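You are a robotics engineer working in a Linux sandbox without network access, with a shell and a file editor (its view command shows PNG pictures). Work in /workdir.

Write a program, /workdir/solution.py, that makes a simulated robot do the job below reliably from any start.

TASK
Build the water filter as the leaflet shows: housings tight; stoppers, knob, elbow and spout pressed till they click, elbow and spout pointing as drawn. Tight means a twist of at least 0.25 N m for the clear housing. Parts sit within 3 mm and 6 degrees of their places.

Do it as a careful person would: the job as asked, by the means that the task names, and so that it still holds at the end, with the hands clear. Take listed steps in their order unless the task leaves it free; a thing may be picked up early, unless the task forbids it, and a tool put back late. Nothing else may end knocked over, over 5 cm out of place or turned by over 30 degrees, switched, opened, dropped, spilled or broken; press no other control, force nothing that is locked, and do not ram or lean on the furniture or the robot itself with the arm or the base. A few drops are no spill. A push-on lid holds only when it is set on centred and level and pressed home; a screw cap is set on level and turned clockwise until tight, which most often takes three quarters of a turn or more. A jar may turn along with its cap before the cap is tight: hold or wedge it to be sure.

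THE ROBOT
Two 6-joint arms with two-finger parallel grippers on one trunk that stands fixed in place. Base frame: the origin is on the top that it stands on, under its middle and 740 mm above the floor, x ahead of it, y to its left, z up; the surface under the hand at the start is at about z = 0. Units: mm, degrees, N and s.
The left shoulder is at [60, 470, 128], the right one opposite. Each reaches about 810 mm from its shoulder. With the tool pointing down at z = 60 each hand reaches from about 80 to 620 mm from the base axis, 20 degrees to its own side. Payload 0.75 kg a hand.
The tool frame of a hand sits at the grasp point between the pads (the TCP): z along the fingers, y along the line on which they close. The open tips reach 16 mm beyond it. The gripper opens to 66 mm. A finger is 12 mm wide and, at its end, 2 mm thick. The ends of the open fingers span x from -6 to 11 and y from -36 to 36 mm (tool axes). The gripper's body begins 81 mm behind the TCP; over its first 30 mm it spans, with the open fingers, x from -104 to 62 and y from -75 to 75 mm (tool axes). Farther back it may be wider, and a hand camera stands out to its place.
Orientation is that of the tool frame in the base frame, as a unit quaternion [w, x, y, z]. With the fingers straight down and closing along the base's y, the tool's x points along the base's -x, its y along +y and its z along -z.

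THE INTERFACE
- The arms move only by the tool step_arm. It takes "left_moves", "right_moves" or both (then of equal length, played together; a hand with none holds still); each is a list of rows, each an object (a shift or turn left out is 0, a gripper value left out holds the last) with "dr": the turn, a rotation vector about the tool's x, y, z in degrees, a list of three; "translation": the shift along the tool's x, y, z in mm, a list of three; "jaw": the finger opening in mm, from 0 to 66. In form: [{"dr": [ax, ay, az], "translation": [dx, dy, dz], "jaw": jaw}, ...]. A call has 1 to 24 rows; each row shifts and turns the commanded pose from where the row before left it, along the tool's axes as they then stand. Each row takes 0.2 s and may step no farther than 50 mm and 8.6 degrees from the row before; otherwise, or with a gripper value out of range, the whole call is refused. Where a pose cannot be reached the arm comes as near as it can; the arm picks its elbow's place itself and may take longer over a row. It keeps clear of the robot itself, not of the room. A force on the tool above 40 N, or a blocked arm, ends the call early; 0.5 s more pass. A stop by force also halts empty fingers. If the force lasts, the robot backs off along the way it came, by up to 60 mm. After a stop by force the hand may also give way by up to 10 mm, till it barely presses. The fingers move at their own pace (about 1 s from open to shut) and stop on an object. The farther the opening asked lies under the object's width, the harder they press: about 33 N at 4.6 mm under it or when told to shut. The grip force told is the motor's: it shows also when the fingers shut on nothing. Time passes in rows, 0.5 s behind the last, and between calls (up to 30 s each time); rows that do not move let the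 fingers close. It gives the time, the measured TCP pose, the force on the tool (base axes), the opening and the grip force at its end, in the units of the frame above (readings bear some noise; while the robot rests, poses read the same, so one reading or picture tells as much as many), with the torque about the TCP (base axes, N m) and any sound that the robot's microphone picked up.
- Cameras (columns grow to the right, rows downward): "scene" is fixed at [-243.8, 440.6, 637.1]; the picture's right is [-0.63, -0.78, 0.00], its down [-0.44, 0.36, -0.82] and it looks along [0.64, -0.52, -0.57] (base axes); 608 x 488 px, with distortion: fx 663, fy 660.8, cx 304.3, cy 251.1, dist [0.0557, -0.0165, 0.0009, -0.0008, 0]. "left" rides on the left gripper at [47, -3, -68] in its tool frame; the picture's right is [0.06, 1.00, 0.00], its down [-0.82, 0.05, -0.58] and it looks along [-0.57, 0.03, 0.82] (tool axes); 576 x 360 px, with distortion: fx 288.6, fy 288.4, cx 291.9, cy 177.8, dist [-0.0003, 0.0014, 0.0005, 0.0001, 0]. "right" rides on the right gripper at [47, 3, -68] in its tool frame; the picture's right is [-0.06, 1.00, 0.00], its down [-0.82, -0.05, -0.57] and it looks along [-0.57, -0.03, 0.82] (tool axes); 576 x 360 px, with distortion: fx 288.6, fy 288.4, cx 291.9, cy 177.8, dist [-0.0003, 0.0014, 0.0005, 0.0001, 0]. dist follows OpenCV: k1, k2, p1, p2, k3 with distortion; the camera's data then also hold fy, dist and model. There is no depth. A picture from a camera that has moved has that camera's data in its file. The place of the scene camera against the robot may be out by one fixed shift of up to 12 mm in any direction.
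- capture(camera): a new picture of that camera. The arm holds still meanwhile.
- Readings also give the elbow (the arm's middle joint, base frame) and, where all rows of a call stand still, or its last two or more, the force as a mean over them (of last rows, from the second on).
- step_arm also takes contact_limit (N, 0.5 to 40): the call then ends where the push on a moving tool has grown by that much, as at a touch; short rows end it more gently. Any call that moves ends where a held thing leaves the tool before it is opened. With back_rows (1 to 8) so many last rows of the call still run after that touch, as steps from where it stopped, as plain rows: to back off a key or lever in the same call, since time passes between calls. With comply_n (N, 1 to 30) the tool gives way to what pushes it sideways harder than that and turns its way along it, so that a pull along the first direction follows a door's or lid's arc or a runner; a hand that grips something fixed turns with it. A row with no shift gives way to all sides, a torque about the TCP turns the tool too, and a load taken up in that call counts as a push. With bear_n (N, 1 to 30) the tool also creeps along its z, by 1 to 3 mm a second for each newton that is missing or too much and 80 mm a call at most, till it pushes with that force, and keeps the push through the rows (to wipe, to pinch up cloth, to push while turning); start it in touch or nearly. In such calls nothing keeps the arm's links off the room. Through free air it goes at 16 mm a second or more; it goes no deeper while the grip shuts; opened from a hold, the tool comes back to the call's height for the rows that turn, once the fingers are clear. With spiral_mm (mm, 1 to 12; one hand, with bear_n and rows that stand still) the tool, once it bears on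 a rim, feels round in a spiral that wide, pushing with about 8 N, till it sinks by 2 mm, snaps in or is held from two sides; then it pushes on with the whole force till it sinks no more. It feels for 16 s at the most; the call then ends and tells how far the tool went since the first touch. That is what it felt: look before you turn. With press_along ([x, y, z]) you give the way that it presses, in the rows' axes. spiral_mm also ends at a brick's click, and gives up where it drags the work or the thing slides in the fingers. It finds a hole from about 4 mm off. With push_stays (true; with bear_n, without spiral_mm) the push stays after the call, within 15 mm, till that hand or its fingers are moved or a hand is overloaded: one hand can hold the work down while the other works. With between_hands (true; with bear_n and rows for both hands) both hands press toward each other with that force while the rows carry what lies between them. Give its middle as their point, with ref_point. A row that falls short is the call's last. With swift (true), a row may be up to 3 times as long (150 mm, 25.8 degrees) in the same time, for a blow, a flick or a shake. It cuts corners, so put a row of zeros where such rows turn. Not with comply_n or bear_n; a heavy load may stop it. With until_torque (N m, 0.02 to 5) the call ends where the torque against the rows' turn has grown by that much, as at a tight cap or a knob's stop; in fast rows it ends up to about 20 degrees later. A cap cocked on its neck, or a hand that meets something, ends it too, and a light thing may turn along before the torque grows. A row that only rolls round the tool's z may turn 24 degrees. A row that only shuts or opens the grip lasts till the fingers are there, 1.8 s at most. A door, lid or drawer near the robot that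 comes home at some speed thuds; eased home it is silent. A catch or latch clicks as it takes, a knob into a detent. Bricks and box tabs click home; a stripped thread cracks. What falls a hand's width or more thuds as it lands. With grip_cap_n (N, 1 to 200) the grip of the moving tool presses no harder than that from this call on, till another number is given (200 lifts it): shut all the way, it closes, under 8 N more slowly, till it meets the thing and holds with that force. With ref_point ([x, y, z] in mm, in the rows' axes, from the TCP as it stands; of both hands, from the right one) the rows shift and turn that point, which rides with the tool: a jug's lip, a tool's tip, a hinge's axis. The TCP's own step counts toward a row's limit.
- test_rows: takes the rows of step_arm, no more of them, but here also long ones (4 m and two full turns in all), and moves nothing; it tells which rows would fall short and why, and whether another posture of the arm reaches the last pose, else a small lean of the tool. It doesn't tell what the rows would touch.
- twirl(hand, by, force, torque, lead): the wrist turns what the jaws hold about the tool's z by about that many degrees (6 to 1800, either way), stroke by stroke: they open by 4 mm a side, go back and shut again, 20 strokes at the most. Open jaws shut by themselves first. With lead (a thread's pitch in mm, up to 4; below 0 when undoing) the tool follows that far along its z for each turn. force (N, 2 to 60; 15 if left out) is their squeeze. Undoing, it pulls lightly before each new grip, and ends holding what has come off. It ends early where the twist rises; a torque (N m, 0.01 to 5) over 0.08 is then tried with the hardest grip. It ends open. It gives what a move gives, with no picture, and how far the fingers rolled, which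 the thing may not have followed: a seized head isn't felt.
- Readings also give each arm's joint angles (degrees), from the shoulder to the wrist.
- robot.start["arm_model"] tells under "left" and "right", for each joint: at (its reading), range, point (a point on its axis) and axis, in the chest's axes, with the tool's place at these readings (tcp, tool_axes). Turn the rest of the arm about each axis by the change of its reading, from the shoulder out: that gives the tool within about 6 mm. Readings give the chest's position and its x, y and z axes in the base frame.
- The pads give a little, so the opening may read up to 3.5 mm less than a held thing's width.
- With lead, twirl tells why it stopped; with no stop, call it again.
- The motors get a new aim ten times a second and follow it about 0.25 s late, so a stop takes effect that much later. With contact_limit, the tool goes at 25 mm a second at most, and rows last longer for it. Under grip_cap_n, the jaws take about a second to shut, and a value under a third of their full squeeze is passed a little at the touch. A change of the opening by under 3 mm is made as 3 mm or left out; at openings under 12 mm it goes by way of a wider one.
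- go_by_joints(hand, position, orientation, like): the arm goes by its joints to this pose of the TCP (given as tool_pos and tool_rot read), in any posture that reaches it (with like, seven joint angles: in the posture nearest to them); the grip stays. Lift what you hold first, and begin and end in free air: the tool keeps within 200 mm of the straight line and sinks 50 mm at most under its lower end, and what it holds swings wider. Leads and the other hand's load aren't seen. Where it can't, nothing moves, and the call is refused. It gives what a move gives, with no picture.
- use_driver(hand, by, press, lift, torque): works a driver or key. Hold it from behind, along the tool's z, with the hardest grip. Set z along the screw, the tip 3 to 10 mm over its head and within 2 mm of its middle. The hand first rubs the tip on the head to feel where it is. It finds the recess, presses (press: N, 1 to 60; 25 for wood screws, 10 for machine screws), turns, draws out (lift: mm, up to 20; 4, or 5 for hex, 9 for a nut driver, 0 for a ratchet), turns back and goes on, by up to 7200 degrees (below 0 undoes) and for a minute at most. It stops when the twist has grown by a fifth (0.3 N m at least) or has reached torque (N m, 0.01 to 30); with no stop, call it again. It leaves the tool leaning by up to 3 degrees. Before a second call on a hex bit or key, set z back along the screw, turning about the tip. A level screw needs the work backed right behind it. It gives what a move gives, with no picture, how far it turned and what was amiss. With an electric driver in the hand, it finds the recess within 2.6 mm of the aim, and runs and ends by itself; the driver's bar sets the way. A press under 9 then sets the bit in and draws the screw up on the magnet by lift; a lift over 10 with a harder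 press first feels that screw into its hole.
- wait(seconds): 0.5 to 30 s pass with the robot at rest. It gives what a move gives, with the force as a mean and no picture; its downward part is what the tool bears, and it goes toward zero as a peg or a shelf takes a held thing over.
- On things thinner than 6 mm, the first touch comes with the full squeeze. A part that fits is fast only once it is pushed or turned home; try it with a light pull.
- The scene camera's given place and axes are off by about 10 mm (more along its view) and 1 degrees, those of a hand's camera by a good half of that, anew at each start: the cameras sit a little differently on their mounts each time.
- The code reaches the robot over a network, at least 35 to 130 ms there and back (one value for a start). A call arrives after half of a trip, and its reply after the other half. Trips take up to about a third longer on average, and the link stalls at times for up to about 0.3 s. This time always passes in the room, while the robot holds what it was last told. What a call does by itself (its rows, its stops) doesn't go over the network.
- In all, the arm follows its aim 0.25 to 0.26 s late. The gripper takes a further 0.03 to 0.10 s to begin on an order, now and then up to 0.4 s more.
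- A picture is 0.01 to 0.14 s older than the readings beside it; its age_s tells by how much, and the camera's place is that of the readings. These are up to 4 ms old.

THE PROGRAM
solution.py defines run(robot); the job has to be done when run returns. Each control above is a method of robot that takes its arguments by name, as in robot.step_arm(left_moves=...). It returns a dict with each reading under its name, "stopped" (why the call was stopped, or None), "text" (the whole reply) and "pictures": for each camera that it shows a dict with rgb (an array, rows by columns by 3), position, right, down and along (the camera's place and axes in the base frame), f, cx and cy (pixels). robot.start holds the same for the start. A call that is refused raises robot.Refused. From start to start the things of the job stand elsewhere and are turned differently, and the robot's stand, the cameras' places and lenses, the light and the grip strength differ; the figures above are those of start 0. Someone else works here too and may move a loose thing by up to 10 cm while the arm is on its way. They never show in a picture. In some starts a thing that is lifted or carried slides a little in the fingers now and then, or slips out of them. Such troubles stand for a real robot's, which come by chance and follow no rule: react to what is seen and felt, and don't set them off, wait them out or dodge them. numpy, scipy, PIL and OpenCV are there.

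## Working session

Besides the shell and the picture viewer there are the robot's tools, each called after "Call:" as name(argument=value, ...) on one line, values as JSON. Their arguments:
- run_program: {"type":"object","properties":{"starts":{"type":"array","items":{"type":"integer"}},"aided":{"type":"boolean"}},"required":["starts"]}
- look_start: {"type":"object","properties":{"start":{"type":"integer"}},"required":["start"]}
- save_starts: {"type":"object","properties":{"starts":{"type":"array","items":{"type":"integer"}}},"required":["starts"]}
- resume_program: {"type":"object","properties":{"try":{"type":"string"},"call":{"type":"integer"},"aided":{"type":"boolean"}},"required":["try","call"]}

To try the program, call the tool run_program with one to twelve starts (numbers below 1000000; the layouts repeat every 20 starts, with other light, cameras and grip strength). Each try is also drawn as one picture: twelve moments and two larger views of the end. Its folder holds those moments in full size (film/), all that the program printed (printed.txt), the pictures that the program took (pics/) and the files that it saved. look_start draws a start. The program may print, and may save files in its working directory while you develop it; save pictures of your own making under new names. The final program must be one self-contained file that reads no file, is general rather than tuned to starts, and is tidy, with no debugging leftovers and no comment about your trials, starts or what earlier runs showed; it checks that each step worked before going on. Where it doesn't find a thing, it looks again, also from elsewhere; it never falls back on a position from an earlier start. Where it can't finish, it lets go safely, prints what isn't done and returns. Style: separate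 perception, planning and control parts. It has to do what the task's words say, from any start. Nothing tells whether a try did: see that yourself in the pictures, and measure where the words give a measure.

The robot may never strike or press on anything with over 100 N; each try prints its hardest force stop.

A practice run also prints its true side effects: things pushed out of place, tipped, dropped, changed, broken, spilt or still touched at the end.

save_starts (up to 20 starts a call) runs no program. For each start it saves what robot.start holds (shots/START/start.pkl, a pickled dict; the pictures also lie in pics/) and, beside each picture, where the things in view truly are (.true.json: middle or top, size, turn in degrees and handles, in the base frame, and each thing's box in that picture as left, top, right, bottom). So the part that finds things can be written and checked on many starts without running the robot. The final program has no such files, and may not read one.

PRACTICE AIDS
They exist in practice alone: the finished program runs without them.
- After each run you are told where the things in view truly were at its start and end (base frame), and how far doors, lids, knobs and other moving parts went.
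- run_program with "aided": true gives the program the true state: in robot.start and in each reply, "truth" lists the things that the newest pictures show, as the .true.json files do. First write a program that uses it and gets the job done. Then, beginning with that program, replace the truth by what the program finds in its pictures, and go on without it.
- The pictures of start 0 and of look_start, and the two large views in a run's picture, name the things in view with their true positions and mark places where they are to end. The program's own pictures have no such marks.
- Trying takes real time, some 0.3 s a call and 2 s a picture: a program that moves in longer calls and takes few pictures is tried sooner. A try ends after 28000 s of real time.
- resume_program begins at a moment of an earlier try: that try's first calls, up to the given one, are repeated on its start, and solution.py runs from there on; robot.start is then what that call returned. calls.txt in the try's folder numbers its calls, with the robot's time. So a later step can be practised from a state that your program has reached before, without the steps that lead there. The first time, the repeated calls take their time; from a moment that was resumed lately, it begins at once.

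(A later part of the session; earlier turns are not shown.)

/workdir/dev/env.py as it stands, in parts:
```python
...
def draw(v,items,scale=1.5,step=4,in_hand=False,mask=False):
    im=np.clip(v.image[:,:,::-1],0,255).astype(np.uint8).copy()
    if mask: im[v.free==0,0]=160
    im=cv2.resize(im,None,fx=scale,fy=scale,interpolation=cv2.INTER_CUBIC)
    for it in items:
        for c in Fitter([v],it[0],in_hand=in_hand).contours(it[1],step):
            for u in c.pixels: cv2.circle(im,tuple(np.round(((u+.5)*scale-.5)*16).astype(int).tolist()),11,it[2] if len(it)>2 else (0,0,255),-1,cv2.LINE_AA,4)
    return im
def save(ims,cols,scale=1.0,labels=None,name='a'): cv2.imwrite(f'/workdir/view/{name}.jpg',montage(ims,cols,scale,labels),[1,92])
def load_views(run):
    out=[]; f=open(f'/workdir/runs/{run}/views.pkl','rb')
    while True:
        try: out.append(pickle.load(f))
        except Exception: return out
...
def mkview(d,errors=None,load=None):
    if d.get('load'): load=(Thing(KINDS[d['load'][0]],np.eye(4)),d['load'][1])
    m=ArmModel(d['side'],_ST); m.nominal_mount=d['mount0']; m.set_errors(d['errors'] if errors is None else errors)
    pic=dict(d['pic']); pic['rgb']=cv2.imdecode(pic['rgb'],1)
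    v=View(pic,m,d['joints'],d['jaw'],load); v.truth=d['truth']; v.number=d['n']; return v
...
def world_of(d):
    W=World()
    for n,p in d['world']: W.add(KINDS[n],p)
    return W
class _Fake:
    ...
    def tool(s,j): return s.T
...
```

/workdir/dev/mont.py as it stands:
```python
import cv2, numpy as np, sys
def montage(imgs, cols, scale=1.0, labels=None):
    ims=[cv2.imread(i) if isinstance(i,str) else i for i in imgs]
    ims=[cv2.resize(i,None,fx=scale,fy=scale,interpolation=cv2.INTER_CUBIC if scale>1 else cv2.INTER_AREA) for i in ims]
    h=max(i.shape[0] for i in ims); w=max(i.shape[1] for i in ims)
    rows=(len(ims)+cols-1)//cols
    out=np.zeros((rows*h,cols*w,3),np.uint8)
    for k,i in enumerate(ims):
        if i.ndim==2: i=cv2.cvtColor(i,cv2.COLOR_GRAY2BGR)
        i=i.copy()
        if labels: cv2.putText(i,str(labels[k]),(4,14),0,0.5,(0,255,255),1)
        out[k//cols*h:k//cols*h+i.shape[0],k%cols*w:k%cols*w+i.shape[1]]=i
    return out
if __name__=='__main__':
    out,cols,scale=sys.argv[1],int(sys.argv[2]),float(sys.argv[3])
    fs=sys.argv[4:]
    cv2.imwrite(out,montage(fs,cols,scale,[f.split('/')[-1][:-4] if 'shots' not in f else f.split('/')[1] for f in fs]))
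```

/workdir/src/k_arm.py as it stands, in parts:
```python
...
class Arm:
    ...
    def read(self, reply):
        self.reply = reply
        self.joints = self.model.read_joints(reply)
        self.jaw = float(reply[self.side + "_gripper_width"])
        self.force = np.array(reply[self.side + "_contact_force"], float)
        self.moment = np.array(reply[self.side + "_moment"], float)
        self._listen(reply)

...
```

Call:
run_program(starts=[20,22,28,30,31,34,37,39], aided=true)

```text
start 20: the program ran to its end; ended at 587 s after 313 calls; force stops 0; side effects: none; picture: runs/039_start20/film.png
truly, at the start (base frame, mm): filter base middle [365.0, -134.0, 33.0], turned 110.0 degrees; seal ring middle [316.0, 274.0, 14.0], turned -90.0 degrees; sediment cartridge middle [493.0, 106.0, 49.0], turned -90.0 degrees; seal ring middle [316.0, 190.0, 14.0], turned -90.0 degrees; carbon cartridge middle [493.0, 274.0, 49.0], turned -90.0 degrees; seal ring middle [316.0, 106.0, 14.0], turned -90.0 degrees; ceramic cartridge middle [493.0, 190.0, 49.0], turned -90.0 degrees; drip catcher middle [354.0, -493.0, 14.0], turned -111.0 degrees; green stopper middle [413.0, 274.0, 13.0], turned -90.0 degrees; clear housing middle [496.0, -366.0, 72.0], turned -90.0 degrees; green stopper middle [379.0, 174.0, 13.0], turned -43.0 degrees; clear housing middle [496.0, -450.0, 72.0], turned -90.0 degrees; green stopper middle [402.0, 233.0, 13.0], turned 163.0 degrees; clear housing middle [496.0, -534.0, 72.0], turned -90.0 degrees; inlet elbow middle [383.0, -362.0, 12.0], turned 178.0 degrees; valve knob middle [313.0, -375.0, 13.0], turned -90.0 degrees
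truly, at the end (base frame, mm): filter base middle [365.0, -134.0, 33.0], turned 110.0 degrees; seal ring middle [316.0, 274.0, 14.0], turned -90.0 degrees; sediment cartridge middle [493.0, 106.0, 49.0], turned -90.0 degrees; seal ring middle [316.0, 190.0, 14.0], turned -90.0 degrees; carbon cartridge middle [493.0, 274.0, 49.0], turned -90.0 degrees; seal ring middle [316.0, 106.0, 14.0], turned -90.0 degrees; ceramic cartridge middle [493.0, 190.0, 49.0], turned -90.0 degrees; drip catcher middle [354.0, -492.0, 14.0], turned -111.0 degrees; green stopper middle [413.0, 274.0, 13.0], turned -90.0 degrees; clear housing middle [497.0, -366.0, 72.0], turned -90.0 degrees; green stopper middle [379.0, 174.0, 13.0], turned -43.0 degrees; clear housing middle [496.0, -450.0, 72.0], turned -90.0 degrees; green stopper middle [402.0, 233.0, 13.0], turned 163.0 degrees; clear housing middle [496.0, -534.0, 72.0], turned -90.0 degrees; inlet elbow middle [449.0, -238.0, 52.0], turned 107.0 degrees; valve knob middle [314.0, -374.0, 13.0], turned -90.0 degrees

start 22: the program ran to its end; ended at 557 s after 301 calls; force stops 0; side effects: none; picture: runs/039_start22/film.png
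truly, at the start (base frame, mm): filter base middle [378.0, -105.0, 33.0], turned 3.0 degrees; seal ring middle [303.0, 331.0, 14.0], turned -87.0 degrees; sediment cartridge middle [488.0, 172.0, 49.0], turned -87.0 degrees; seal ring middle [307.0, 247.0, 14.0], turned -87.0 degrees; carbon cartridge middle [480.0, 340.0, 49.0], turned -87.0 degrees; seal ring middle [311.0, 163.0, 14.0], turned -87.0 degrees; ceramic cartridge middle [484.0, 256.0, 49.0], turned -87.0 degrees; drip catcher middle [309.0, -410.0, 14.0], turned -17.0 degrees; green stopper middle [400.0, 336.0, 13.0], turned -87.0 degrees; clear housing middle [496.0, -316.0, 72.0], turned -90.0 degrees; green stopper middle [320.0, 98.0, 12.0], turned -175.0 degrees; clear housing middle [496.0, -400.0, 72.0], turned -90.0 degrees; green stopper middle [428.0, 227.0, 13.0], turned -122.0 degrees; clear housing middle [496.0, -484.0, 72.0], turned -90.0 degrees; inlet elbow middle [423.0, -283.0, 14.0], turned -17.0 degrees; valve knob middle [313.0, -325.0, 13.0], turned -90.0 degrees
truly, at the end (base frame, mm): filter base middle [378.0, -105.0, 33.0], turned 3.0 degrees; seal ring middle [303.0, 331.0, 14.0], turned -87.0 degrees; sediment cartridge middle [488.0, 172.0, 49.0], turned -87.0 degrees; seal ring middle [307.0, 247.0, 14.0], turned -87.0 degrees; carbon cartridge middle [480.0, 340.0, 49.0], turned -87.0 degrees; seal ring middle [311.0, 163.0, 14.0], turned -87.0 degrees; ceramic cartridge middle [484.0, 256.0, 49.0], turned -87.0 degrees; drip catcher middle [309.0, -411.0, 14.0], turned -17.0 degrees; green stopper middle [400.0, 336.0, 13.0], turned -87.0 degrees; clear housing middle [495.0, -316.0, 72.0], turned -90.0 degrees; green stopper middle [320.0, 98.0, 12.0],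 turned -175.0 degrees; clear housing middle [496.0, -400.0, 72.0], turned -90.0 degrees; green stopper middle [428.0, 227.0, 13.0], turned -122.0 degrees; clear housing middle [496.0, -484.0, 72.0], turned -90.0 degrees; inlet elbow middle [254.0, -155.0, 52.0], turned 0.0 degrees; valve knob middle [312.0, -326.0, 13.0], turned -90.0 degrees

start 28: the program ran to its end; ended at 597 s after 298 calls; force stops 0; side effects: none; picture: runs/039_start28/film.png
truly, at the start (base frame, mm): filter base middle [320.0, -92.0, 33.0], turned 96.0 degrees; seal ring middle [316.0, 324.0, 14.0], turned -90.0 degrees; sediment cartridge middle [493.0, 156.0, 49.0], turned -90.0 degrees; seal ring middle [316.0, 240.0, 14.0], turned -90.0 degrees; carbon cartridge middle [493.0, 324.0, 49.0], turned -90.0 degrees; seal ring middle [316.0, 156.0, 14.0], turned -90.0 degrees; ceramic cartridge middle [493.0, 240.0, 49.0], turned -90.0 degrees; drip catcher middle [321.0, -421.0, 14.0], turned 69.0 degrees; green stopper middle [413.0, 324.0, 13.0], turned -90.0 degrees; clear housing middle [496.0, -316.0, 72.0], turned -90.0 degrees; green stopper middle [429.0, 273.0, 13.0], turned -175.0 degrees; clear housing middle [496.0, -400.0, 72.0], turned -90.0 degrees; green stopper middle [414.0, 119.0, 13.0], turned 113.0 degrees; clear housing middle [496.0, -484.0, 72.0], turned -90.0 degrees; inlet elbow middle [419.0, -305.0, 12.0], turned 77.0 degrees; valve knob middle [374.0, -305.0, 13.0], turned 161.0 degrees
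truly, at the end (base frame, mm): filter base middle [319.0, -92.0, 33.0], turned 95.0 degrees; seal ring middle [316.0, 324.0, 14.0], turned -90.0 degrees; sediment cartridge middle [493.0, 156.0, 49.0], turned -90.0 degrees; seal ring middle [316.0, 240.0, 14.0], turned -90.0 degrees; carbon cartridge middle [493.0, 324.0, 49.0], turned -90.0 degrees; seal ring middle [316.0, 156.0, 14.0], turned -90.0 degrees; ceramic cartridge middle [493.0, 240.0, 49.0], turned -90.0 degrees; drip catcher middle [321.0, -421.0, 14.0], turned 69.0 degrees; green stopper middle [413.0, 324.0, 13.0], turned -90.0 degrees; clear housing middle [162.0, 102.0, 68.0], turned 45.0 degrees; green stopper middle [429.0, 273.0, 13.0], turned -175.0 degrees; clear housing middle [496.0, -400.0, 72.0], turned -90.0 degrees; green stopper middle [414.0, 119.0, 13.0], turned 113.0 degrees; clear housing middle [496.0, -484.0, 72.0], turned -90.0 degrees; inlet elbow middle [375.0, -214.0, 52.0], turned 96.0 degrees; valve knob middle [374.0, -305.0, 13.0], turned 161.0 degrees

start 30: the program ran to its end; ended at 1572 s after 1301 calls; force stops 0; side effects: filter spout is still touched; picture: runs/039_start30/film.png
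truly, at the start (base frame, mm): filter base middle [345.0, -45.0, 33.0], turned 150.0 degrees; seal ring middle [301.0, 395.0, 14.0], turned -88.0 degrees; sediment cartridge middle [484.0, 233.0, 49.0], turned -88.0 degrees; seal ring middle [304.0, 311.0, 14.0], turned -88.0 degrees; carbon cartridge middle [478.0, 401.0, 49.0], turned -88.0 degrees; seal ring middle [307.0, 228.0, 14.0], turned -88.0 degrees; ceramic cartridge middle [481.0, 317.0, 49.0], turned -88.0 degrees; drip catcher middle [329.0, -247.0, 14.0], turned -2.0 degrees; green stopper middle [398.0, 399.0, 13.0], turned -88.0 degrees; clear housing middle [496.0, -266.0, 72.0], turned -90.0 degrees; green stopper middle [373.0, 269.0, 13.0], turned 8.0 degrees; clear housing middle [496.0, -350.0, 72.0], turned -90.0 degrees; green stopper middle [416.0, 266.0, 13.0], turned -22.0 degrees; clear housing middle [496.0, -434.0, 72.0], turned -90.0 degrees; valve knob middle [368.0, -386.0, 13.0], turned 167.0 degrees; spout middle [410.0, -394.0, 80.0], turned -90.0 degrees
truly, at the end (base frame, mm): filter base middle [345.0, -45.0, 33.0], turned 150.0 degrees; seal ring middle [301.0, 395.0, 14.0], turned -88.0 degrees; sediment cartridge middle [484.0, 233.0, 49.0], turned -88.0 degrees; seal ring middle [304.0, 311.0, 14.0], turned -88.0 degrees; carbon cartridge middle [478.0, 401.0, 49.0], turned -88.0 degrees; seal ring middle [307.0, 228.0, 14.0], turned -88.0 degrees; ceramic cartridge middle [481.0, 317.0, 49.0], turned -88.0 degrees; drip catcher middle [325.0, -247.0, 14.0], turned -2.0 degrees; green stopper middle [398.0, 399.0, 13.0], turned -88.0 degrees; clear housing middle [122.0, 113.0, 68.0], turned -56.0 degrees; green stopper middle [373.0, 269.0, 13.0], turned 8.0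 degrees; clear housing middle [491.0, -352.0, 72.0], turned -91.0 degrees; green stopper middle [416.0, 266.0, 13.0], turned -22.0 degrees; clear housing middle [502.0, -448.0, 72.0], turned -91.0 degrees; inlet elbow middle [477.0, -70.0, 52.0], turned 149.0 degrees; valve knob middle [359.0, -386.0, 13.0], turned 164.0 degrees
Stopped: the spout does not go in. Not mounted: spout.

start 31: the program ran to its end; ended at 583 s after 318 calls; force stops 0; side effects: none; picture: runs/039_start31/film.png
truly, at the start (base frame, mm): filter base middle [293.0, 7.0, 33.0], turned 26.0 degrees; seal ring middle [266.0, 374.0, 14.0], turned -90.0 degrees; sediment cartridge middle [443.0, 206.0, 49.0], turned -90.0 degrees; seal ring middle [266.0, 290.0, 14.0], turned -90.0 degrees; seal ring middle [266.0, 206.0, 14.0], turned -90.0 degrees; ceramic cartridge middle [443.0, 290.0, 49.0], turned -90.0 degrees; drip catcher middle [263.0, -390.0, 14.0], turned -90.0 degrees; green stopper middle [363.0, 374.0, 13.0], turned -90.0 degrees; clear housing middle [446.0, -266.0, 72.0], turned -90.0 degrees; green stopper middle [334.0, 327.0, 13.0], turned 64.0 degrees; clear housing middle [446.0, -350.0, 72.0], turned -90.0 degrees; green stopper middle [331.0, 231.0, 13.0], turned -13.0 degrees; clear housing middle [446.0, -434.0, 72.0], turned -90.0 degrees; inlet elbow middle [353.0, -245.0, 12.0], turned 6.0 degrees; valve knob middle [298.0, -312.0, 13.0], turned 121.0 degrees; spout middle [360.0, -394.0, 80.0], turned -90.0 degrees
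truly, at the end (base frame, mm): filter base middle [293.0, 7.0, 33.0], turned 26.0 degrees; sediment cartridge middle [443.0, 206.0, 49.0], turned -90.0 degrees; seal ring middle [266.0, 290.0, 14.0], turned -90.0 degrees; seal ring middle [266.0, 206.0, 14.0], turned -90.0 degrees; drip catcher middle [262.0, -390.0, 14.0], turned -90.0 degrees; clear housing middle [445.0, -267.0, 72.0], turned -90.0 degrees; clear housing middle [445.0, -351.0, 72.0], turned -90.0 degrees; green stopper middle [331.0, 231.0, 13.0], turned -13.0 degrees; clear housing middle [445.0, -435.0, 72.0], turned -90.0 degrees; inlet elbow middle [198.0, -88.0, 52.0], turned 29.0 degrees; valve knob middle [297.0, -312.0, 13.0], turned 121.0 degrees; spout middle [380.0, 0.0, 110.0], turned 25.0 degrees; parts tray middle [347.0, -351.0, 12.0], turned -90.0 degrees; parts tray middle [348.0, 290.0, 6.0], turned -90.0 degrees

start 34: the program ran to its end; ended at 858 s after 435 calls; force stops 0; side effects: none; picture: runs/039_start34/film.png
truly, at the start (base frame, mm): filter base middle [344.0, -196.0, 33.0], turned 90.0 degrees; seal ring middle [316.0, 224.0, 14.0], turned -90.0 degrees; sediment cartridge middle [493.0, 56.0, 49.0], turned -90.0 degrees; seal ring middle [316.0, 140.0, 14.0], turned -90.0 degrees; carbon cartridge middle [493.0, 224.0, 49.0], turned -90.0 degrees; seal ring middle [316.0, 56.0, 14.0], turned -90.0 degrees; ceramic cartridge middle [493.0, 140.0, 49.0], turned -90.0 degrees; drip catcher middle [330.0, -562.0, 14.0], turned 127.0 degrees; green stopper middle [413.0, 224.0, 13.0], turned -90.0 degrees; clear housing middle [496.0, -416.0, 72.0], turned -90.0 degrees; green stopper middle [379.0, 95.0, 13.0], turned 102.0 degrees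; clear housing middle [496.0, -500.0, 72.0], turned -90.0 degrees; green stopper middle [446.0, 101.0, 13.0], turned -100.0 degrees; clear housing middle [496.0, -584.0, 72.0], turned -90.0 degrees; inlet elbow middle [301.0, -400.0, 12.0], turned 70.0 degrees; valve knob middle [336.0, -456.0, 13.0], turned -84.0 degrees
truly, at the end (base frame, mm): filter base middle [344.0, -196.0, 33.0], turned 90.0 degrees; seal ring middle [316.0, 224.0, 14.0], turned -90.0 degrees; sediment cartridge middle [493.0, 56.0, 49.0], turned -90.0 degrees; seal ring middle [316.0, 140.0, 14.0], turned -90.0 degrees; carbon cartridge middle [493.0, 224.0, 49.0], turned -90.0 degrees; seal ring middle [316.0, 56.0, 14.0], turned -90.0 degrees; ceramic cartridge middle [493.0, 140.0, 49.0], turned -90.0 degrees; drip catcher middle [369.0, -522.0, 14.0], turned 180.0 degrees; green stopper middle [413.0, 224.0, 13.0], turned -90.0 degrees; clear housing middle [522.0, -100.0, 25.0], turned -12.0 degrees; green stopper middle [379.0, 95.0, 13.0], turned 102.0 degrees; clear housing middle [385.0, -223.0, 60.0], turned -76.0 degrees; green stopper middle [446.0, 101.0, 13.0], turned -100.0 degrees; clear housing middle [445.0, -511.0, 30.0], turned -144.0 degrees; inlet elbow middle [390.0, -322.0, 52.0], turned 92.0 degrees; valve knob middle [295.0, -460.0, 16.0], turned -41.0 degrees

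start 37: the program ran to its end; ended at 619 s after 310 calls; force stops 0; side effects: none; picture: runs/039_start37/film.png
truly, at the start (base frame, mm): filter base middle [272.0, -12.0, 33.0], turned 0.0 degrees; seal ring middle [262.0, 371.0, 14.0], turned -92.0 degrees; sediment cartridge middle [433.0, 196.0, 49.0], turned -92.0 degrees; seal ring middle [259.0, 287.0, 14.0], turned -92.0 degrees; carbon cartridge middle [439.0, 364.0, 49.0], turned -92.0 degrees; seal ring middle [256.0, 203.0, 14.0], turned -92.0 degrees; ceramic cartridge middle [436.0, 280.0, 49.0], turned -92.0 degrees; drip catcher middle [292.0, -350.0, 14.0], turned 111.0 degrees; green stopper middle [359.0, 367.0, 13.0], turned -92.0 degrees; clear housing middle [446.0, -266.0, 72.0], turned -90.0 degrees; green stopper middle [383.0, 221.0, 13.0], turned -90.0 degrees; clear housing middle [446.0, -350.0, 72.0], turned -90.0 degrees; green stopper middle [326.0, 219.0, 13.0], turned -72.0 degrees; clear housing middle [446.0, -434.0, 72.0], turned -90.0 degrees; inlet elbow middle [386.0, -246.0, 12.0], turned -120.0 degrees; valve knob middle [264.0, -239.0, 13.0], turned 42.0 degrees
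truly, at the end (base frame, mm): filter base middle [272.0, -13.0, 33.0], turned 1.0 degrees; seal ring middle [262.0, 371.0, 14.0], turned -92.0 degrees; sediment cartridge middle [433.0, 196.0, 49.0], turned -92.0 degrees; seal ring middle [259.0, 287.0, 14.0], turned -92.0 degrees; carbon cartridge middle [439.0, 364.0, 49.0], turned -92.0 degrees; seal ring middle [256.0, 203.0, 14.0], turned -92.0 degrees; ceramic cartridge middle [436.0, 280.0, 49.0], turned -92.0 degrees; drip catcher middle [291.0, -350.0, 14.0], turned 111.0 degrees; green stopper middle [359.0, 367.0, 13.0], turned -92.0 degrees; clear housing middle [123.0, 129.0, 68.0], turned 150.0 degrees; green stopper middle [383.0, 221.0, 13.0], turned -90.0 degrees; clear housing middle [445.0, -351.0, 72.0], turned -90.0 degrees; green stopper middle [326.0, 219.0, 13.0], turned -72.0 degrees; clear housing middle [445.0, -434.0, 72.0], turned -90.0 degrees; inlet elbow middle [146.0, -58.0, 52.0], turned -1.0 degrees; valve knob middle [264.0, -239.0, 13.0], turned 41.0 degrees

start 39: the program ran to its end; ended at 689 s after 391 calls; force stops 0; side effects: none; picture: runs/039_start39/film.png
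truly, at the start (base frame, mm): filter base middle [297.0, -82.0, 33.0], turned -165.0 degrees; seal ring middle [266.0, 274.0, 14.0], turned -90.0 degrees; sediment cartridge middle [443.0, 106.0, 49.0], turned -90.0 degrees; seal ring middle [266.0, 190.0, 14.0], turned -90.0 degrees; carbon cartridge middle [443.0, 274.0, 49.0], turned -90.0 degrees; seal ring middle [266.0, 106.0, 14.0], turned -90.0 degrees; ceramic cartridge middle [443.0, 190.0, 49.0], turned -90.0 degrees; drip catcher middle [257.0, -451.0, 14.0], turned 71.0 degrees; green stopper middle [363.0, 274.0, 13.0], turned -90.0 degrees; clear housing middle [446.0, -366.0, 72.0], turned -90.0 degrees; green stopper middle [361.0, 82.0, 13.0], turned -60.0 degrees; clear housing middle [446.0, -450.0, 72.0], turned -90.0 degrees; green stopper middle [320.0, 203.0, 13.0], turned 163.0 degrees; clear housing middle [446.0, -534.0, 72.0], turned -90.0 degrees; inlet elbow middle [398.0, -341.0, 12.0], turned -93.0 degrees; valve knob middle [297.0, -339.0, 13.0], turned 123.0 degrees
truly, at the end (base frame, mm): filter base middle [297.0, -82.0, 33.0], turned -165.0 degrees; seal ring middle [266.0, 274.0, 14.0], turned -90.0 degrees; sediment cartridge middle [443.0, 106.0, 49.0], turned -90.0 degrees; seal ring middle [266.0, 190.0, 14.0], turned -90.0 degrees; carbon cartridge middle [443.0, 274.0, 49.0], turned -90.0 degrees; seal ring middle [266.0, 106.0, 14.0], turned -90.0 degrees; ceramic cartridge middle [443.0, 190.0, 49.0], turned -90.0 degrees; drip catcher middle [251.0, -455.0, 14.0], turned 71.0 degrees; green stopper middle [363.0, 274.0, 13.0], turned -90.0 degrees; clear housing middle [439.0, -368.0, 72.0], turned -89.0 degrees; green stopper middle [361.0, 82.0, 13.0],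 turned -60.0 degrees; clear housing middle [440.0, -452.0, 72.0], turned -89.0 degrees; green stopper middle [320.0, 203.0, 13.0], turned 163.0 degrees; clear housing middle [440.0, -536.0, 72.0], turned -89.0 degrees; inlet elbow middle [408.0, -8.0, 52.0], turned -166.0 degrees; valve knob middle [290.0, -342.0, 13.0], turned 124.0 degrees
```

```bash
cd /workdir && for s in 20 22 28 31 37 39; do echo == $s; grep "FAILURE\|BLOCKED\|EXAMINE\|POKE\|STANCE\|SEARCH\|END\|ASKEW\|Trace" runs/039_start$s/log.txt | awk '/ASKEW/{f=1} f' | sed 's/\[ *[-0-9. ]*\] y/y/g' | cut -c1-110; done
```

```text
== 20
[135] ASKEW 9
[158] EXAMINE True elbow y122 t2 TRUE y121.0 t0
[164] EXAMINE True elbow y122 t3 TRUE y121.0 t0
[164] STANCE steer elbow y122 t3 askew 12.4 right w18 lean-5 cost0.4
[184] EXAMINE True elbow y107 t6 TRUE y107.0 t5
[184] STANCE press elbow y107 t6 askew 2.26 right w0 lean-10 cost0.1
[197] POKE True
[204] EXAMINE True elbow y107 t1 TRUE y107.0 t0
[213] ASKEW -9
[225]   lower BLOCKED [ 1.2  3.8 18.9] f [-3.6 -4.3  7. ]
[253] EXAMINE True spout y99 t4 
[260] EXAMINE True spout y99 t3 
[260] STANCE steer spout y99 t3 askew 10.2 right w9 lean30 cost0.1
[281] EXAMINE True spout y110 t4 
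[281] STANCE press spout y110 t4 askew 0.58 left w12 lean20 cost0.3
[298] POKE True
[305] EXAMINE True spout y111 t0 
[312] EXAMINE True base y-70 t0 TRUE y110.0 t0
[313] END 587s cpu 153s views 76
== 22
[124] ASKEW 9
[150] EXAMINE True elbow y12 t2 TRUE y12.0 t0
[150] STANCE steer elbow y12 t2 askew 9.43 right w18 lean-10 cost0.4
[173] EXAMINE True elbow y-0 t1 TRUE y0.0 t4
[173] STANCE press elbow y-0 t1 askew 2.68 right w0 lean10 cost0.1
[189] POKE True
[199] EXAMINE True elbow y-1 t0 TRUE y0.0 t0
[211] ASKEW -9
[241] EXAMINE True spout y-8 t4 
[248] EXAMINE True spout y-8 t4 
[248] STANCE steer spout y-8 t4 askew 10.53 right w9 lean30 cost0.1
[269] EXAMINE True spout y3 t3 
[269] STANCE press spout y3 t3 askew 0.07 right w12 lean-20 cost0.3
[284] POKE True
[292] EXAMINE True spout y5 t0 
[300] EXAMINE True base y-177 t0 TRUE y3.0 t0
[301] END 557s cpu 138s views 67
== 28
[155] ASKEW 0
[181] EXAMINE True elbow y95 t5 TRUE y96.0 t4
[188] EXAMINE True elbow y95 t5 TRUE y96.0 t4
[188] STANCE press elbow y95 t5 askew 0.19 right w0 lean-10 cost0.1
[201] POKE True
[209] EXAMINE True elbow y95 t0 TRUE y96.0 t0
[218] ASKEW -9
[244] EXAMINE True spout y89 t4 
[244] STANCE steer spout y89 t4 askew 6.3 right w9 lean30 cost0.1
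[266] EXAMINE True spout y95 t4 
[266] STANCE press spout y95 t4 askew 0.35 left w12 lean20 cost0.3
[281] POKE True
[288] EXAMINE True spout y97 t0 
[296] EXAMINE True base y-85 t0 TRUE y95.0 t0
[298] END 597s cpu 182s views 66
== 31
[121] ASKEW 9
[151] EXAMINE True elbow y33 t0 TRUE y33.0 t0
[159] EXAMINE True elbow y33 t0 TRUE y33.0 t0
[159] STANCE steer elbow y33 t0 askew 7.49 right w18 lean-15 cost0.4
[183] EXAMINE True elbow y29 t0 TRUE y28.0 t0
[183] STANCE press elbow y29 t0 askew 2.93 right w0 lean10 cost0.1
[199] POKE True
[207] EXAMINE True elbow y29 t1 TRUE y29.0 t0
[217] ASKEW -9
[245] EXAMINE True spout y15 t3 TRUE y14.0 t3
[253] EXAMINE True spout y15 t3 TRUE y14.0 t3
[253] STANCE steer spout y15 t3 askew 10.78 right w9 lean20 cost0.3
[280] EXAMINE True spout y27 t3 TRUE y27.0 t3
[280] STANCE press spout y27 t3 askew 1.13 right w12 lean40 cost1.2
[299] POKE True
[307] EXAMINE True spout y26 t0 TRUE y25.0 t0
[317] EXAMINE True base y-154 t0 TRUE y26.0 t0
[318] END 582s cpu 142s views 70
== 37
[153] ASKEW 0
[184] EXAMINE True elbow y-1 t0 TRUE y-1.0 t0
[184] STANCE press elbow y-1 t0 askew 1.91 right w0 lean10 cost0.1
[199] POKE True
[209] EXAMINE True elbow y-1 t0 TRUE y-1.0 t0
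[220] ASKEW 9
[247] EXAMINE True spout y12 t3 
[255] EXAMINE True spout y12 t3 
[255] STANCE steer spout y12 t3 askew 11.08 right w9 lean30 cost0.1
[276] EXAMINE True spout y1 t3 
[276] STANCE press spout y1 t3 askew 0.26 right w12 lean20 cost0.3
[293] POKE True
[301] EXAMINE True spout y-1 t0 
[309] EXAMINE True base y-179 t0 TRUE y1.0 t0
[310] END 619s cpu 171s views 66
== 39
[226] ASKEW -9
[257] EXAMINE True elbow y-175 t0 TRUE y-175.0 t0
[257] STANCE steer elbow y-175 t0 askew 9.99 left w35 lean-20 cost0.8
[281] EXAMINE True elbow y-165 t0 TRUE y-166.0 t0
[281] STANCE press elbow y-165 t0 askew 0.77 left w0 lean20 cost0.3
[299] POKE True
[309] EXAMINE True elbow y-165 t0 TRUE y-166.0 t0
[322] ASKEW 0
[350] EXAMINE True spout y-164 t4 
[356] EXAMINE True spout y-164 t4 
[356] STANCE press spout y-164 t4 askew 0.43 right w12 lean-20 cost0.3
[374] POKE True
[383] EXAMINE True spout y-166 t0 
[390] EXAMINE True base y15 t0 TRUE y-165.0 t0
[391] END 689s cpu 161s views 80
```

```bash
cd /workdir && grep -v "bear\|find" runs/039_start34/log.txt | cut -c1-160 | head -70; echo; grep -v "bear\|find" runs/039_start30/log.txt | grep "MOVE\|FAIL\|put\|BLOCK" | cut -c1-150 | head -40
```

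```text
[56] EXAMINE True elbow [ 304.9 -401.5   13. ] y69 t90 TRUE [ 301. -400.   12.] y70.0 t90
[56] MOVE elbow [ 304.9 -401.5   13. ] y69 t90 right w35 lean-50 cost26.9 -> [ 397.5 -433.1    3.5] d0.0,16.0 158s
[60]   track v23 q1.29 n188 [-0.2 -0.5 -0.7] [ 3.9 -3.4  1.1]
[64]   grip jaw 33.5 32.9 off [-0.8  0.  -0.2] TRUE [ 301. -399.   13.] y70.0 t90
[70]   inhand v24 q1.29 n207 [-0.3 -0.1 -1.2] [-0.2  0.5  0.4]
[70]   socket 0.43 n85 [-0.9  0.  -0. ] [ 0. -0.  0.]
[79]   inhand v25 q1.24 n215 [-2.1 -1.   0.8] [-1.8  4.  -0. ]
[79]   lower BLOCKED [-4.1  0.2  4.3] f [-4.8 -1.  17.1]
[81]   inhand v26 q1.27 n214 [ 0.1  0.  -0. ] [ 0.1 -0.2  0. ]
[81]   socket 0.57 n65 [-2.9  2.8 -0. ] [0. 0. 0.]
[81] FAILURE NoWay('the elbow has shifted too far in the fingers') ['_bring', '_askew_put', 'put', '_aim']
[83] << heard: thud, thud, thud
[86]   inhand v27 q1.06 n217 [0.2 0.1 0.1] [-0.3  1.  -0.5]
[96]   lower ok [-1.5  0.4  0.4] f [ 3.  11.3 10.6]
[100]   track v28 q1.20 n193 [-1.2  0.6 -1. ] [-1.7 -4.6 -0.5]
[100]   put elbow [178.7 145.6   7.7] y-0 t88 sure TRUE [178. 147.   8.] y0.0 t90
[109] EXAMINE False right tray [ 403.  -503.1    5. ] y-180 t0 
[109] MOVE elbow [178.7 145.6   7.7] y-0 t88 right w35 lean-40 cost19.4 -> [ 397.5 -433.1    3.5] d0.0,16.0 254s
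[114]   track v32 q1.22 n178 [-0.2  0.2 -0.7] [ 0.3 -0.2 -0.4]
[120]   grip jaw 33.5 33.1 off [-1.1 -0.1 -0.1] TRUE [177. 147.   8.] y-2.0 t90
[127]   inhand v33 q1.24 n197 [ 0.1  0.8 -0.1] [-2.6  0.1  1. ]
[127]   socket 0.74 n23 [ 8.1 -5.5  0. ] [-0.  0.  0.]
[141]   lower ok [0.7 0.5 2. ] f [ 3.6  2.3 10.9]
[145]   track v34 q0.26 n183 [-2.9 -0.5 -0.1] [-0.   0.   0.3]
[145]   put elbow [ 396.5 -438.6   21.5] y0 t0 UNSURE TRUE [ 382. -447.   12.] y-28.0 t90
[153] EXAMINE True elbow [ 386.9 -447.    12.7] y-28 t89 TRUE [ 382. -447.   12.] y-28.0 t90
[160] EXAMINE False right tray [ 403.  -503.1    5. ] y-180 t0 
[160] MOVE knob [ 341.1 -457.5   12.8] y180 t0 right w29.5 lean0 cost6.3 -> [135.  55.   0.] d0.0,0.0 342s
[164]   track v41 q0.08 n133 [1.3 0.2 0.2] [ 0.  0. -0.]
[164] FAILURE Lost('the knob is not where it was') ['_bring', 'take', '_grip']
[164] SEARCH knob [ 341.1 -457.5   12.8] y180 t0 TRUE [ 295. -460.   16.] y-41.0 t14
[178] EXAMINE True knob [ 299.8 -462.3   16.4] y179 t15 TRUE [ 295. -460.   16.] y-41.0 t14
[178] MOVE elbow [ 386.9 -447.    12.7] y-28 t89 right w15 lean0 cost26.8 -> [ 228.  -149.1    9. ] d0.0,0.0 416s
[182]   track v48 q0.92 n187 [-0.2  0.3 -0.3] [ 0.   0.  -0.3]
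[188]   grip jaw 13.7 32.6 off [-0.8 -0.   0.8] TRUE [ 382. -447.   12.] y-29.0 t90
[194]   inhand v49 q0.92 n224 [-0.1  0.2 -0.8] [ 2.2  0.2 -0.2]
[203]   inhand v50 q0.88 n224 [-0.1 -0.1  0.3] [-0.5 -0.  -0.2]
[203]   lower ok [-0.6 -0.6 -1.5] f [ 0.3 -0.8  7.1]
[207]   track v51 q0.84 n189 [-0.9 -1.4 -0.5] [-0.1 -0.2 -1.1]
[207]   put elbow [ 209.3 -141.1    8.4] y-91 t90 sure TRUE [ 206. -140.    8.] y-90.0 t90
[207] MOVE elbow [ 209.3 -141.1    8.4] y-91 t90 right w35 lean-40 cost18.4 -> [ 416.4 -426.2    5. ] d0.0,16.0 468s
[211]   track v52 q1.22 n185 [-0.1  0.7  0.1] [-4.1  0.4  0.7]
[219]   grip jaw 33.5 33.4 off [ 0.4 -0.5 -1.3] TRUE [ 206. -138.    8.] y-91.0 t90
[226]   inhand v53 q1.24 n193 [ 0.4 -0.5  0.1] [-0.3 -0.1  0.1]
[226]   socket 0.68 n36 [0.7 0.2 0. ] [-0.  0.  0.]
[235]   lower ok [0.2 0.2 0.5] f [ 1.6  0.9 13.5]
[239]   track v54 q1.30 n185 [0.3 0.4 0.4] [-0.2 -0.5 -0.1]
[239]   put elbow [ 408.2 -424.7   23.4] y-5 t1 sure TRUE [ 404. -424.   24.] y-6.0 t0
[239] MOVE elbow [ 408.2 -424.7   23.4] y-5 t1 right w35 lean-10 cost7.6 -> [ 393.9 -313.9   32.4] d16.0,12.0 518s
[242]   track v55 q1.24 n179 [-0.3 -0.8  0. ] [-0.  -0.1 -0.5]
[249]   grip jaw 33.5 33.0 off [-0.9  0.  -0.5] TRUE [ 403. -425.   24.] y-6.0 t1
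[250] ASKEW -9
[253]   inhand v56 q1.33 n208 [0.4 0.3 0.4] [ 0.5 -0.1 -0.5]
[253]   socket 0.74 n232 [-0.5 -0.1  0.3] [ 0.  -0.   0.2]
[260]   lower ok [ 0.2 -0.3  2. ] f [ 0.4  0.8 14.7]
[264]   track v57 q1.22 n188 [ 0.1 -0.5  1.5] [-0.1 -0.3  3.1]
[264]   put elbow [ 392.6 -323.7   52.2] y85 t0 sure TRUE [ 389. -322.   53.] y84.0 t0
[272]   socket 0.70 n725 [-0.2 -0.4  0.6] [ 0.  -0.  -0.1]
[272] EXAMINE True elbow [ 392.3 -323.9   52.7] y85 t0 TRUE [ 389. -322.   53.] y84.0 t0
[272] STANCE steer elbow [ 392.3 -323.9   52.7] y85 t0 askew 6.26 right w35 lean-10 cost0.7
[275]   track v61 q1.18 n180 [0.4 0.8 0.1] [ 0.2 -0.2 -0.1]
[282]   grip jaw 33.5 32.5 off [ 0.  -0.1 -1.7] TRUE [ 389. -322.   53.] y85.0 t0
[286]   track v62 q1.28 n182 [-0.6  0.1 -0. ] [ 0.1 -0.4  1. ]
[286]   put elbow [ 393.4 -323.1   52.8] y92 t0 sure TRUE [ 389. -322.   53.] y92.0 t0
[294]   socket 0.71 n715 [0.1 0.1 0.1] [ 0.  0. -0.]
[294] EXAMINE True elbow [ 393.4 -323.3   52.4] y92 t1 TRUE [ 389. -322.   53.] y92.0 t0
[294] STANCE press elbow [ 393.4 -323.3   52.4] y92 t1 askew 1.16 right w0 lean-10 cost0.1
[297]   track v66 q1.19 n129 [-0.2  0.7  0.1] [0.1 0.  0.1]
[301]   grip jaw 0.0 22.8 off [-0.5 -0.1  0.5] TRUE [ 389. -322.   53.] y92.0 t0
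[303] << heard: snap

[56] MOVE housing [ 495.2 -265.5   72.1] y180 t0 right w48.5 lean-20 cost6.7 -> [120. 115.   0.] d0.0,0.0 158s
[82]   put housing [120. 115.  68.] y120 t0 UNSURE TRUE [122. 113.  68.] y-56.0 t0
[82] MOVE elbow [ 432.7 -280.7   13. ] y4 t90 right w35 lean-90 cost55.0 -> [ 228.  -149.1    9. ] d0.0,0.0 224s
[109]   put elbow [ 208.9 -139.5    8.5] y-90 t90 sure TRUE [ 210. -138.    8.] y-89.0 t90
[109] MOVE elbow [ 208.9 -139.5    8.5] y-90 t90 right w35 lean-40 cost40.8 -> [ 392.4 -280.7    3.8] d0.0,16.0 269s
[140]   put elbow [ 384.5 -286.1   22.2] y40 t0 sure TRUE [ 386. -285.   24.] y40.0 t0
[140] MOVE elbow [ 384.5 -286.1   22.2] y40 t0 right w18 lean0 cost30.0 -> [263.5  52.4  37. ] d16.0,16.0 316s
[174]   put elbow [268.8  44.3  55.2] y130 t0 sure TRUE [271.  46.  58.] y130.0 t0
[174] MOVE elbow [268.8  44.3  55.2] y130 t0 left w18 lean35 cost12.5 -> [468.  -66.3  32.5] d16.0,12.0 366s
[205]   put elbow [475.6 -69.5  50.4] y150 t0 UNSURE TRUE [476. -71.  53.] y143.0 t0
[241]   put elbow [475.5 -69.7  53.1] y150 t0 sure TRUE [476. -70.  53.] y150.0 t0
[271]   put elbow [475.3 -71.1  52.9] y150 t0 sure TRUE [477. -70.  52.] y149.0 t0
[283] MOVE spout [ 409.8 -394.6   77.3] y-90 t4 right w9 lean30 cost16.1 -> [262.6  51.5  34.3] d16.0,16.0 541s
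[292] FAILURE NoWay('the right arm cannot reach the pose') ['_bring', '_askew_put', 'put', 'joints_for']
[314]   lower BLOCKED [-33.4  -7.3   9. ] f [0.  1.  3.5]
[336]   lower BLOCKED [-4.3 -0.5 -9.2] f [ 2.2 -0.3  0.3]
[355]   lower BLOCKED [ -5.2  -1.1 -10.2] f [ 0.8 -0.6  2. ]
[381]   lower BLOCKED [ -5.   -2.5 -12.8] f [1.4 1.2 3.5]
[391] FAILURE Lost('the spout is not where it was') []
[409] MOVE spout [ 368.9 -516.1   10.4] y43 t85 right w9 lean60 cost22.2 -> [ 409.1 -441.1    7. ] d0.0,16.0 718s
[441]   put spout [ 441.1 -413.8   80.9] y-140 t0 UNSURE TRUE [ 447. -413.   80.] y-147.0 t3
[450] MOVE spout [ 446.4 -414.4   77.6] y-147 t3 right w9 lean30 cost11.0 -> [262.6  51.5  34.3] d16.0,16.0 777s
[463] FAILURE Lost('the spout is not where it was') ['_bring', '_askew_put', 'put', 'travel', 'follow', 'drive', 'send']
[482] MOVE spout [ 406.4 -424.8   16.2] y160 t83 right w9 lean-50 cost20.4 -> [ 406.7 -441.5    7. ] d4.0,48.0 859s
[510]   lower BLOCKED [-4.  -0.1 12.6] f [ 2.3 -1.9 12.7]
[533]   lower BLOCKED [-6.5  1.6 10.7] f [ 1.  -0.9  9.8]
[553]   lower BLOCKED [-1.5 -1.2 -6.4] f [2.9 0.6 3.7]
[571]   lower BLOCKED [ 0.9 -2.1 -2.3] f [ 1.6 -0.9  7.5]
[590]   lower BLOCKED [ 1.  -2.3 -4. ] f [ 2.6 -0.6  8.3]
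[613]   lower BLOCKED [ -0.2  -1.  -22.2] f [-0.1 -1.1  9.9]
[614] FAILURE Failure('the spout does not go in') ['_bring', '_askew_put', 'put']
[629]   lower BLOCKED [-3.1 -4.6 -7.5] f [-0.8 -0.4  3.5]
[642]   lower BLOCKED [-3.4 -4.2 -9.2] f [ 0.1 -0.8  3.1]
[657]   lower BLOCKED [-2.1 -2.2 -5.5] f [ 2.  -1.   3.3]
[671]   lower BLOCKED [-4.7 -6.6 -2. ] f [ 1.7 -0.7  3.5]
[687]   lower BLOCKED [ 0.3 -2.3 -5.3] f [ 1.  -1.2  5.8]
[700]   lower BLOCKED [-1.7 -1.2 -4.2] f [-1.3  0.7  4.2]
[713]   lower BLOCKED [ -1.8  -2.1 -15.8] f [ 2.2 -0.8  2.5]
[725]   lower BLOCKED [-1.8 -1.  -9.8] f [ 1.7 -0.7  3.3]
[739]   lower BLOCKED [ -6.    8.  -10.9] f [ 2.1 -0.1  3. ]
```

```bash
cd /workdir && sed -n '/^\[70\]/,/^\[86\]/p' runs/039_start34/log.txt | cut -c1-160; sed -n '/^\[283\] MOVE/,/^\[409\]/p' runs/039_start30/log.txt | cut -c1-160; sed -n '/^\[450\] MOVE/,/^\[482\]/p' runs/039_start30/log.txt | cut -c1-160; tail -22 runs/039_start30/log.txt | cut -c1-170; cat > dev/t1.py <<'E'
exec(open('/workdir/dev/env.py').read())
ims=[];L=[]
for run,ns in (('039_start34',(24,25,26)),):
  D=load_views(run)
  for n in ns:
    d=D[n]; v=mkview(d); W=world_of(d)
    ims.append(draw(v,[(RIGHT_TRAY.solids,W.all(RIGHT_TRAY)[0].pose,(0,0,255))],1.0,5)); L.append(str(n))
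D=load_views('039_start30')
for d in D:
    if 283<d['call']<385: v=mkview(d); ims.append(draw(v,[(SPOUT.solids,v.tool@d['load'][1])] if d['load'] else [],1.0,5,True)); L.append(f"{d['n']} c{d['call']}")
save(ims[:9],3,1,L)
E
python3 dev/t1.py
```

```text
[70]   inhand v24 q1.29 n207 [-0.3 -0.1 -1.2] [-0.2  0.5  0.4]
[70]   socket 0.43 n85 [-0.9  0.  -0. ] [ 0. -0.  0.]
[77]   bear 7.0 [ 394.5 -432.1    7.8] f [-2.2  0.2  9.7]
[78]   bear 7.0 [ 395.6 -431.9    7. ] f [-4.8 -1.  17.1]
[79]   inhand v25 q1.24 n215 [-2.1 -1.   0.8] [-1.8  4.  -0. ]
[79]   lower BLOCKED [-4.1  0.2  4.3] f [-4.8 -1.  17.1]
[81]   inhand v26 q1.27 n214 [ 0.1  0.  -0. ] [ 0.1 -0.2  0. ]
[81]   socket 0.57 n65 [-2.9  2.8 -0. ] [0. 0. 0.]
[81] FAILURE NoWay('the elbow has shifted too far in the fingers') ['_bring', '_askew_put', 'put', '_aim']
[83] << heard: thud, thud, thud
[86]   inhand v27 q1.06 n217 [0.2 0.1 0.1] [-0.3  1.  -0.5]
[283] MOVE spout [ 409.8 -394.6   77.3] y-90 t4 right w9 lean30 cost16.1 -> [262.6  51.5  34.3] d16.0,16.0 541s
[287]   track v55 q1.15 n364 [-0.7  0.6  0. ] [0.2 0.2 0.6]
[291]   grip jaw 8.4 33.2 off [ 0.3 -0.4  2. ] TRUE [ 409. -394.   80.] y-90.0 t3
[292] ASKEW -9
[292] FAILURE NoWay('the right arm cannot reach the pose') ['_bring', '_askew_put', 'put', 'joints_for']
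[296]   inhand v56 q0.97 n342 [ 0.4 -0.1  0.3] [ 0.1 -0.4 -1.1]
[296]   socket 0.00 n0 [-0.  0.  0.] [ 0.  0. -0.]
[313]   bear 7.0 [ 401.6 -439.9   -2.5] f [0.  1.  3.5]
[314]   inhand v57 q0.64 n294 [-25.3  -9.1  17.3] [-5.5 17.8  0.9]
[314]   lower BLOCKED [-33.4  -7.3   9. ] f [0.  1.  3.5]
[316]   inhand v58 q0.55 n314 [-0.2 -0.7  0.5] [-0.3 -0.2 -0.1]
[316]   socket 0.03 n16 [-0.  0. -0.] [-0. -0.  0.]
[335]   bear 7.0 [ 405.5 -442.2   -3.4] f [ 2.2 -0.3  0.3]
[336]   inhand v59 q0.48 n322 [-0.7 -0.7 -0.5] [-0.2  0.2 -0.6]
[336]   lower BLOCKED [-4.3 -0.5 -9.2] f [ 2.2 -0.3  0.3]
[338]   inhand v60 q0.50 n320 [ 0.1 -0.2  0.1] [-0.1  0.  -0.5]
[338]   socket 0.00 n0 [-0.  0.  0.] [ 0.  0. -0.]
[354]   bear 7.0 [ 407.1 -442.8   -4.3] f [ 0.8 -0.6  2. ]
[355]   inhand v61 q0.50 n320 [-0.8 -0.9 -0.7] [-0.4  0.3 -0.2]
[355]   lower BLOCKED [ -5.2  -1.1 -10.2] f [ 0.8 -0.6  2. ]
[357]   inhand v62 q0.68 n292 [-18.1  -2.9  11.4] [-2.  12.4 -0.9]
[357]   socket 0.00 n0 [-0.  0.  0.] [ 0.  0. -0.]
[380]   bear 7.0 [ 381.7 -450.1   -7.5] f [1.4 1.2 3.5]
[381]   inhand v63 q0.68 n294 [ 0.1 -0.3  0. ] [-0.3 -0.1 -0.1]
[381]   lower BLOCKED [ -5.   -2.5 -12.8] f [1.4 1.2 3.5]
[391]   find v66 r30 spout []
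[391] EXAMINE False spout [ 441.3 -447.6   53.3] y179 t15 TRUE [ 366. -514.   12.] y43.0 t85
[391] FAILURE Lost('the spout is not where it was') []
[391] SEARCH spout [ 441.3 -447.6   53.3] y179 t15 TRUE [ 366. -514.   12.] y43.0 t85
[397]   find v69 r110 housing ['0.93  [ 508.  -443.4   72. ] y180 t0']
[397]   find v69 r200.0 spout ['0.86  [ 368.5 -515.6   13.3] y44 t83', '0.60  [ 433.9 -270.9   72.5] y-173 t5']
[403]   find v72 r30 spout ['0.91  [ 368.9 -516.1   10.4] y43 t85']
[403] EXAMINE True spout [ 368.9 -516.1   10.4] y43 t85 TRUE [ 366. -514.   12.] y43.0 t85
[409]   find v75 r30 right tray ['0.92  [ 396.4 -350.2    6.6] y-180 t0']
[450] MOVE spout [ 446.4 -414.4   77.6] y-147 t3 right w9 lean30 cost11.0 -> [262.6  51.5  34.3] d16.0,16.0 777s
[455]   track v82 q1.07 n470 [0.7 1.6 0.2] [0.4 0.4 0.3]
[461]   grip jaw 8.4 33.0 off [-3.4  0.  -0.3] TRUE [ 443. -415.   82.] y-144.0 t0
[462] ASKEW -9
[463] << stopped in row 2 (right hand): the held thing left the tool; the commanded pose is now the measured one
[463] FAILURE Lost('the spout is not where it was') ['_bring', '_askew_put', 'put', 'travel', 'follow', 'drive', 'send']
[463] SEARCH spout [ 445.8 -416.7   71.6] y-146 t4 TRUE [ 407. -423.   17.] y160.0 t83
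[470]   find v85 r110 housing ['0.94  [ 504.9 -447.9   72.1] y180 t0']
[470]   find v85 r110 knob []
[470]   find v85 r200.0 spout ['1.02  [ 406.3 -425.    17. ] y160 t82', '0.61  [ 395.4 -240.4   75. ] y-106 t6']
[476]   find v88 r30 spout ['1.03  [ 406.4 -424.8   16.2] y160 t83']
[476] EXAMINE True spout [ 406.4 -424.8   16.2] y160 t83 TRUE [ 407. -423.   17.] y160.0 t83
[482]   find v91 r30 right tray ['1.05  [ 394.5 -350.6    7.7] y-180 t0']
[1239]   inhand v193 q0.12 n103 [-0.1  0.1  0. ] [0.  0.  0.7]
[1239]   socket 0.00 n0 [-0.  0.  0.] [0. 0. 0.]
[1252]   bear 7.0 [ 410.3 -444.3    1.9] f [ 0.9 -0.6  2.6]
[1253]   inhand v194 q0.44 n68 [-0.1  0.1 -0.2] [ 0.1  0.1 -1.5]
[1253]   lower BLOCKED [ 1.1 -2.7 -5.1] f [ 0.9 -0.6  2.6]
[1255]   inhand v195 q0.11 n98 [ 0. -0.  0.] [-0.  -0.   0.1]
[1255]   socket 0.00 n0 [-0.  0.  0.] [0. 0. 0.]
[1266]   bear 7.0 [ 403.7 -444.5   -3.7] f [ 2.9 -1.2  3.5]
[1267]   inhand v196 q0.08 n99 [-0.5  0.2 -0.1] [0.1 0.2 0.3]
[1267]   lower BLOCKED [ -0.5  -3.  -10.7] f [ 2.9 -1.2  3.5]
[1269]   inhand v197 q0.14 n102 [-0.  0. -0.] [0.  0.  0.6]
[1269]   socket 0.00 n0 [-0.  0.  0.] [0. 0. 0.]
[1281]   bear 7.0 [ 408.  -442.     5.5] f [ 1.8 -0.2  2.6]
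[1282]   bear 7.0 [ 407.7 -442.2    2.3] f [ 2.6 -0.8  3.6]
[1283]   inhand v198 q0.04 n102 [0. 0. 0.] [-0.  -0.   0.6]
[1283]   lower BLOCKED [ 1.  -3.2 -4.7] f [ 2.6 -0.8  3.6]
[1285]   inhand v199 q0.11 n93 [ 0. -0.  0.] [-0.  -0.  -0.1]
[1285]   socket 0.00 n0 [-0.  0.  0.] [0. 0. 0.]
[1299]   bear 7.0 [ 406.6 -447.3   -0.4] f [3.4 0.3 2.8]
[1300]   inhand v200 q0.02 n99 [0. 0. 0.] [-0.  -0.   0.2]
[1300]   lower BLOCKED [-0.2 -3.3 -7.4] f [3.4 0.3 2.8]
[1301] END 1572s cpu 273s views 201
```

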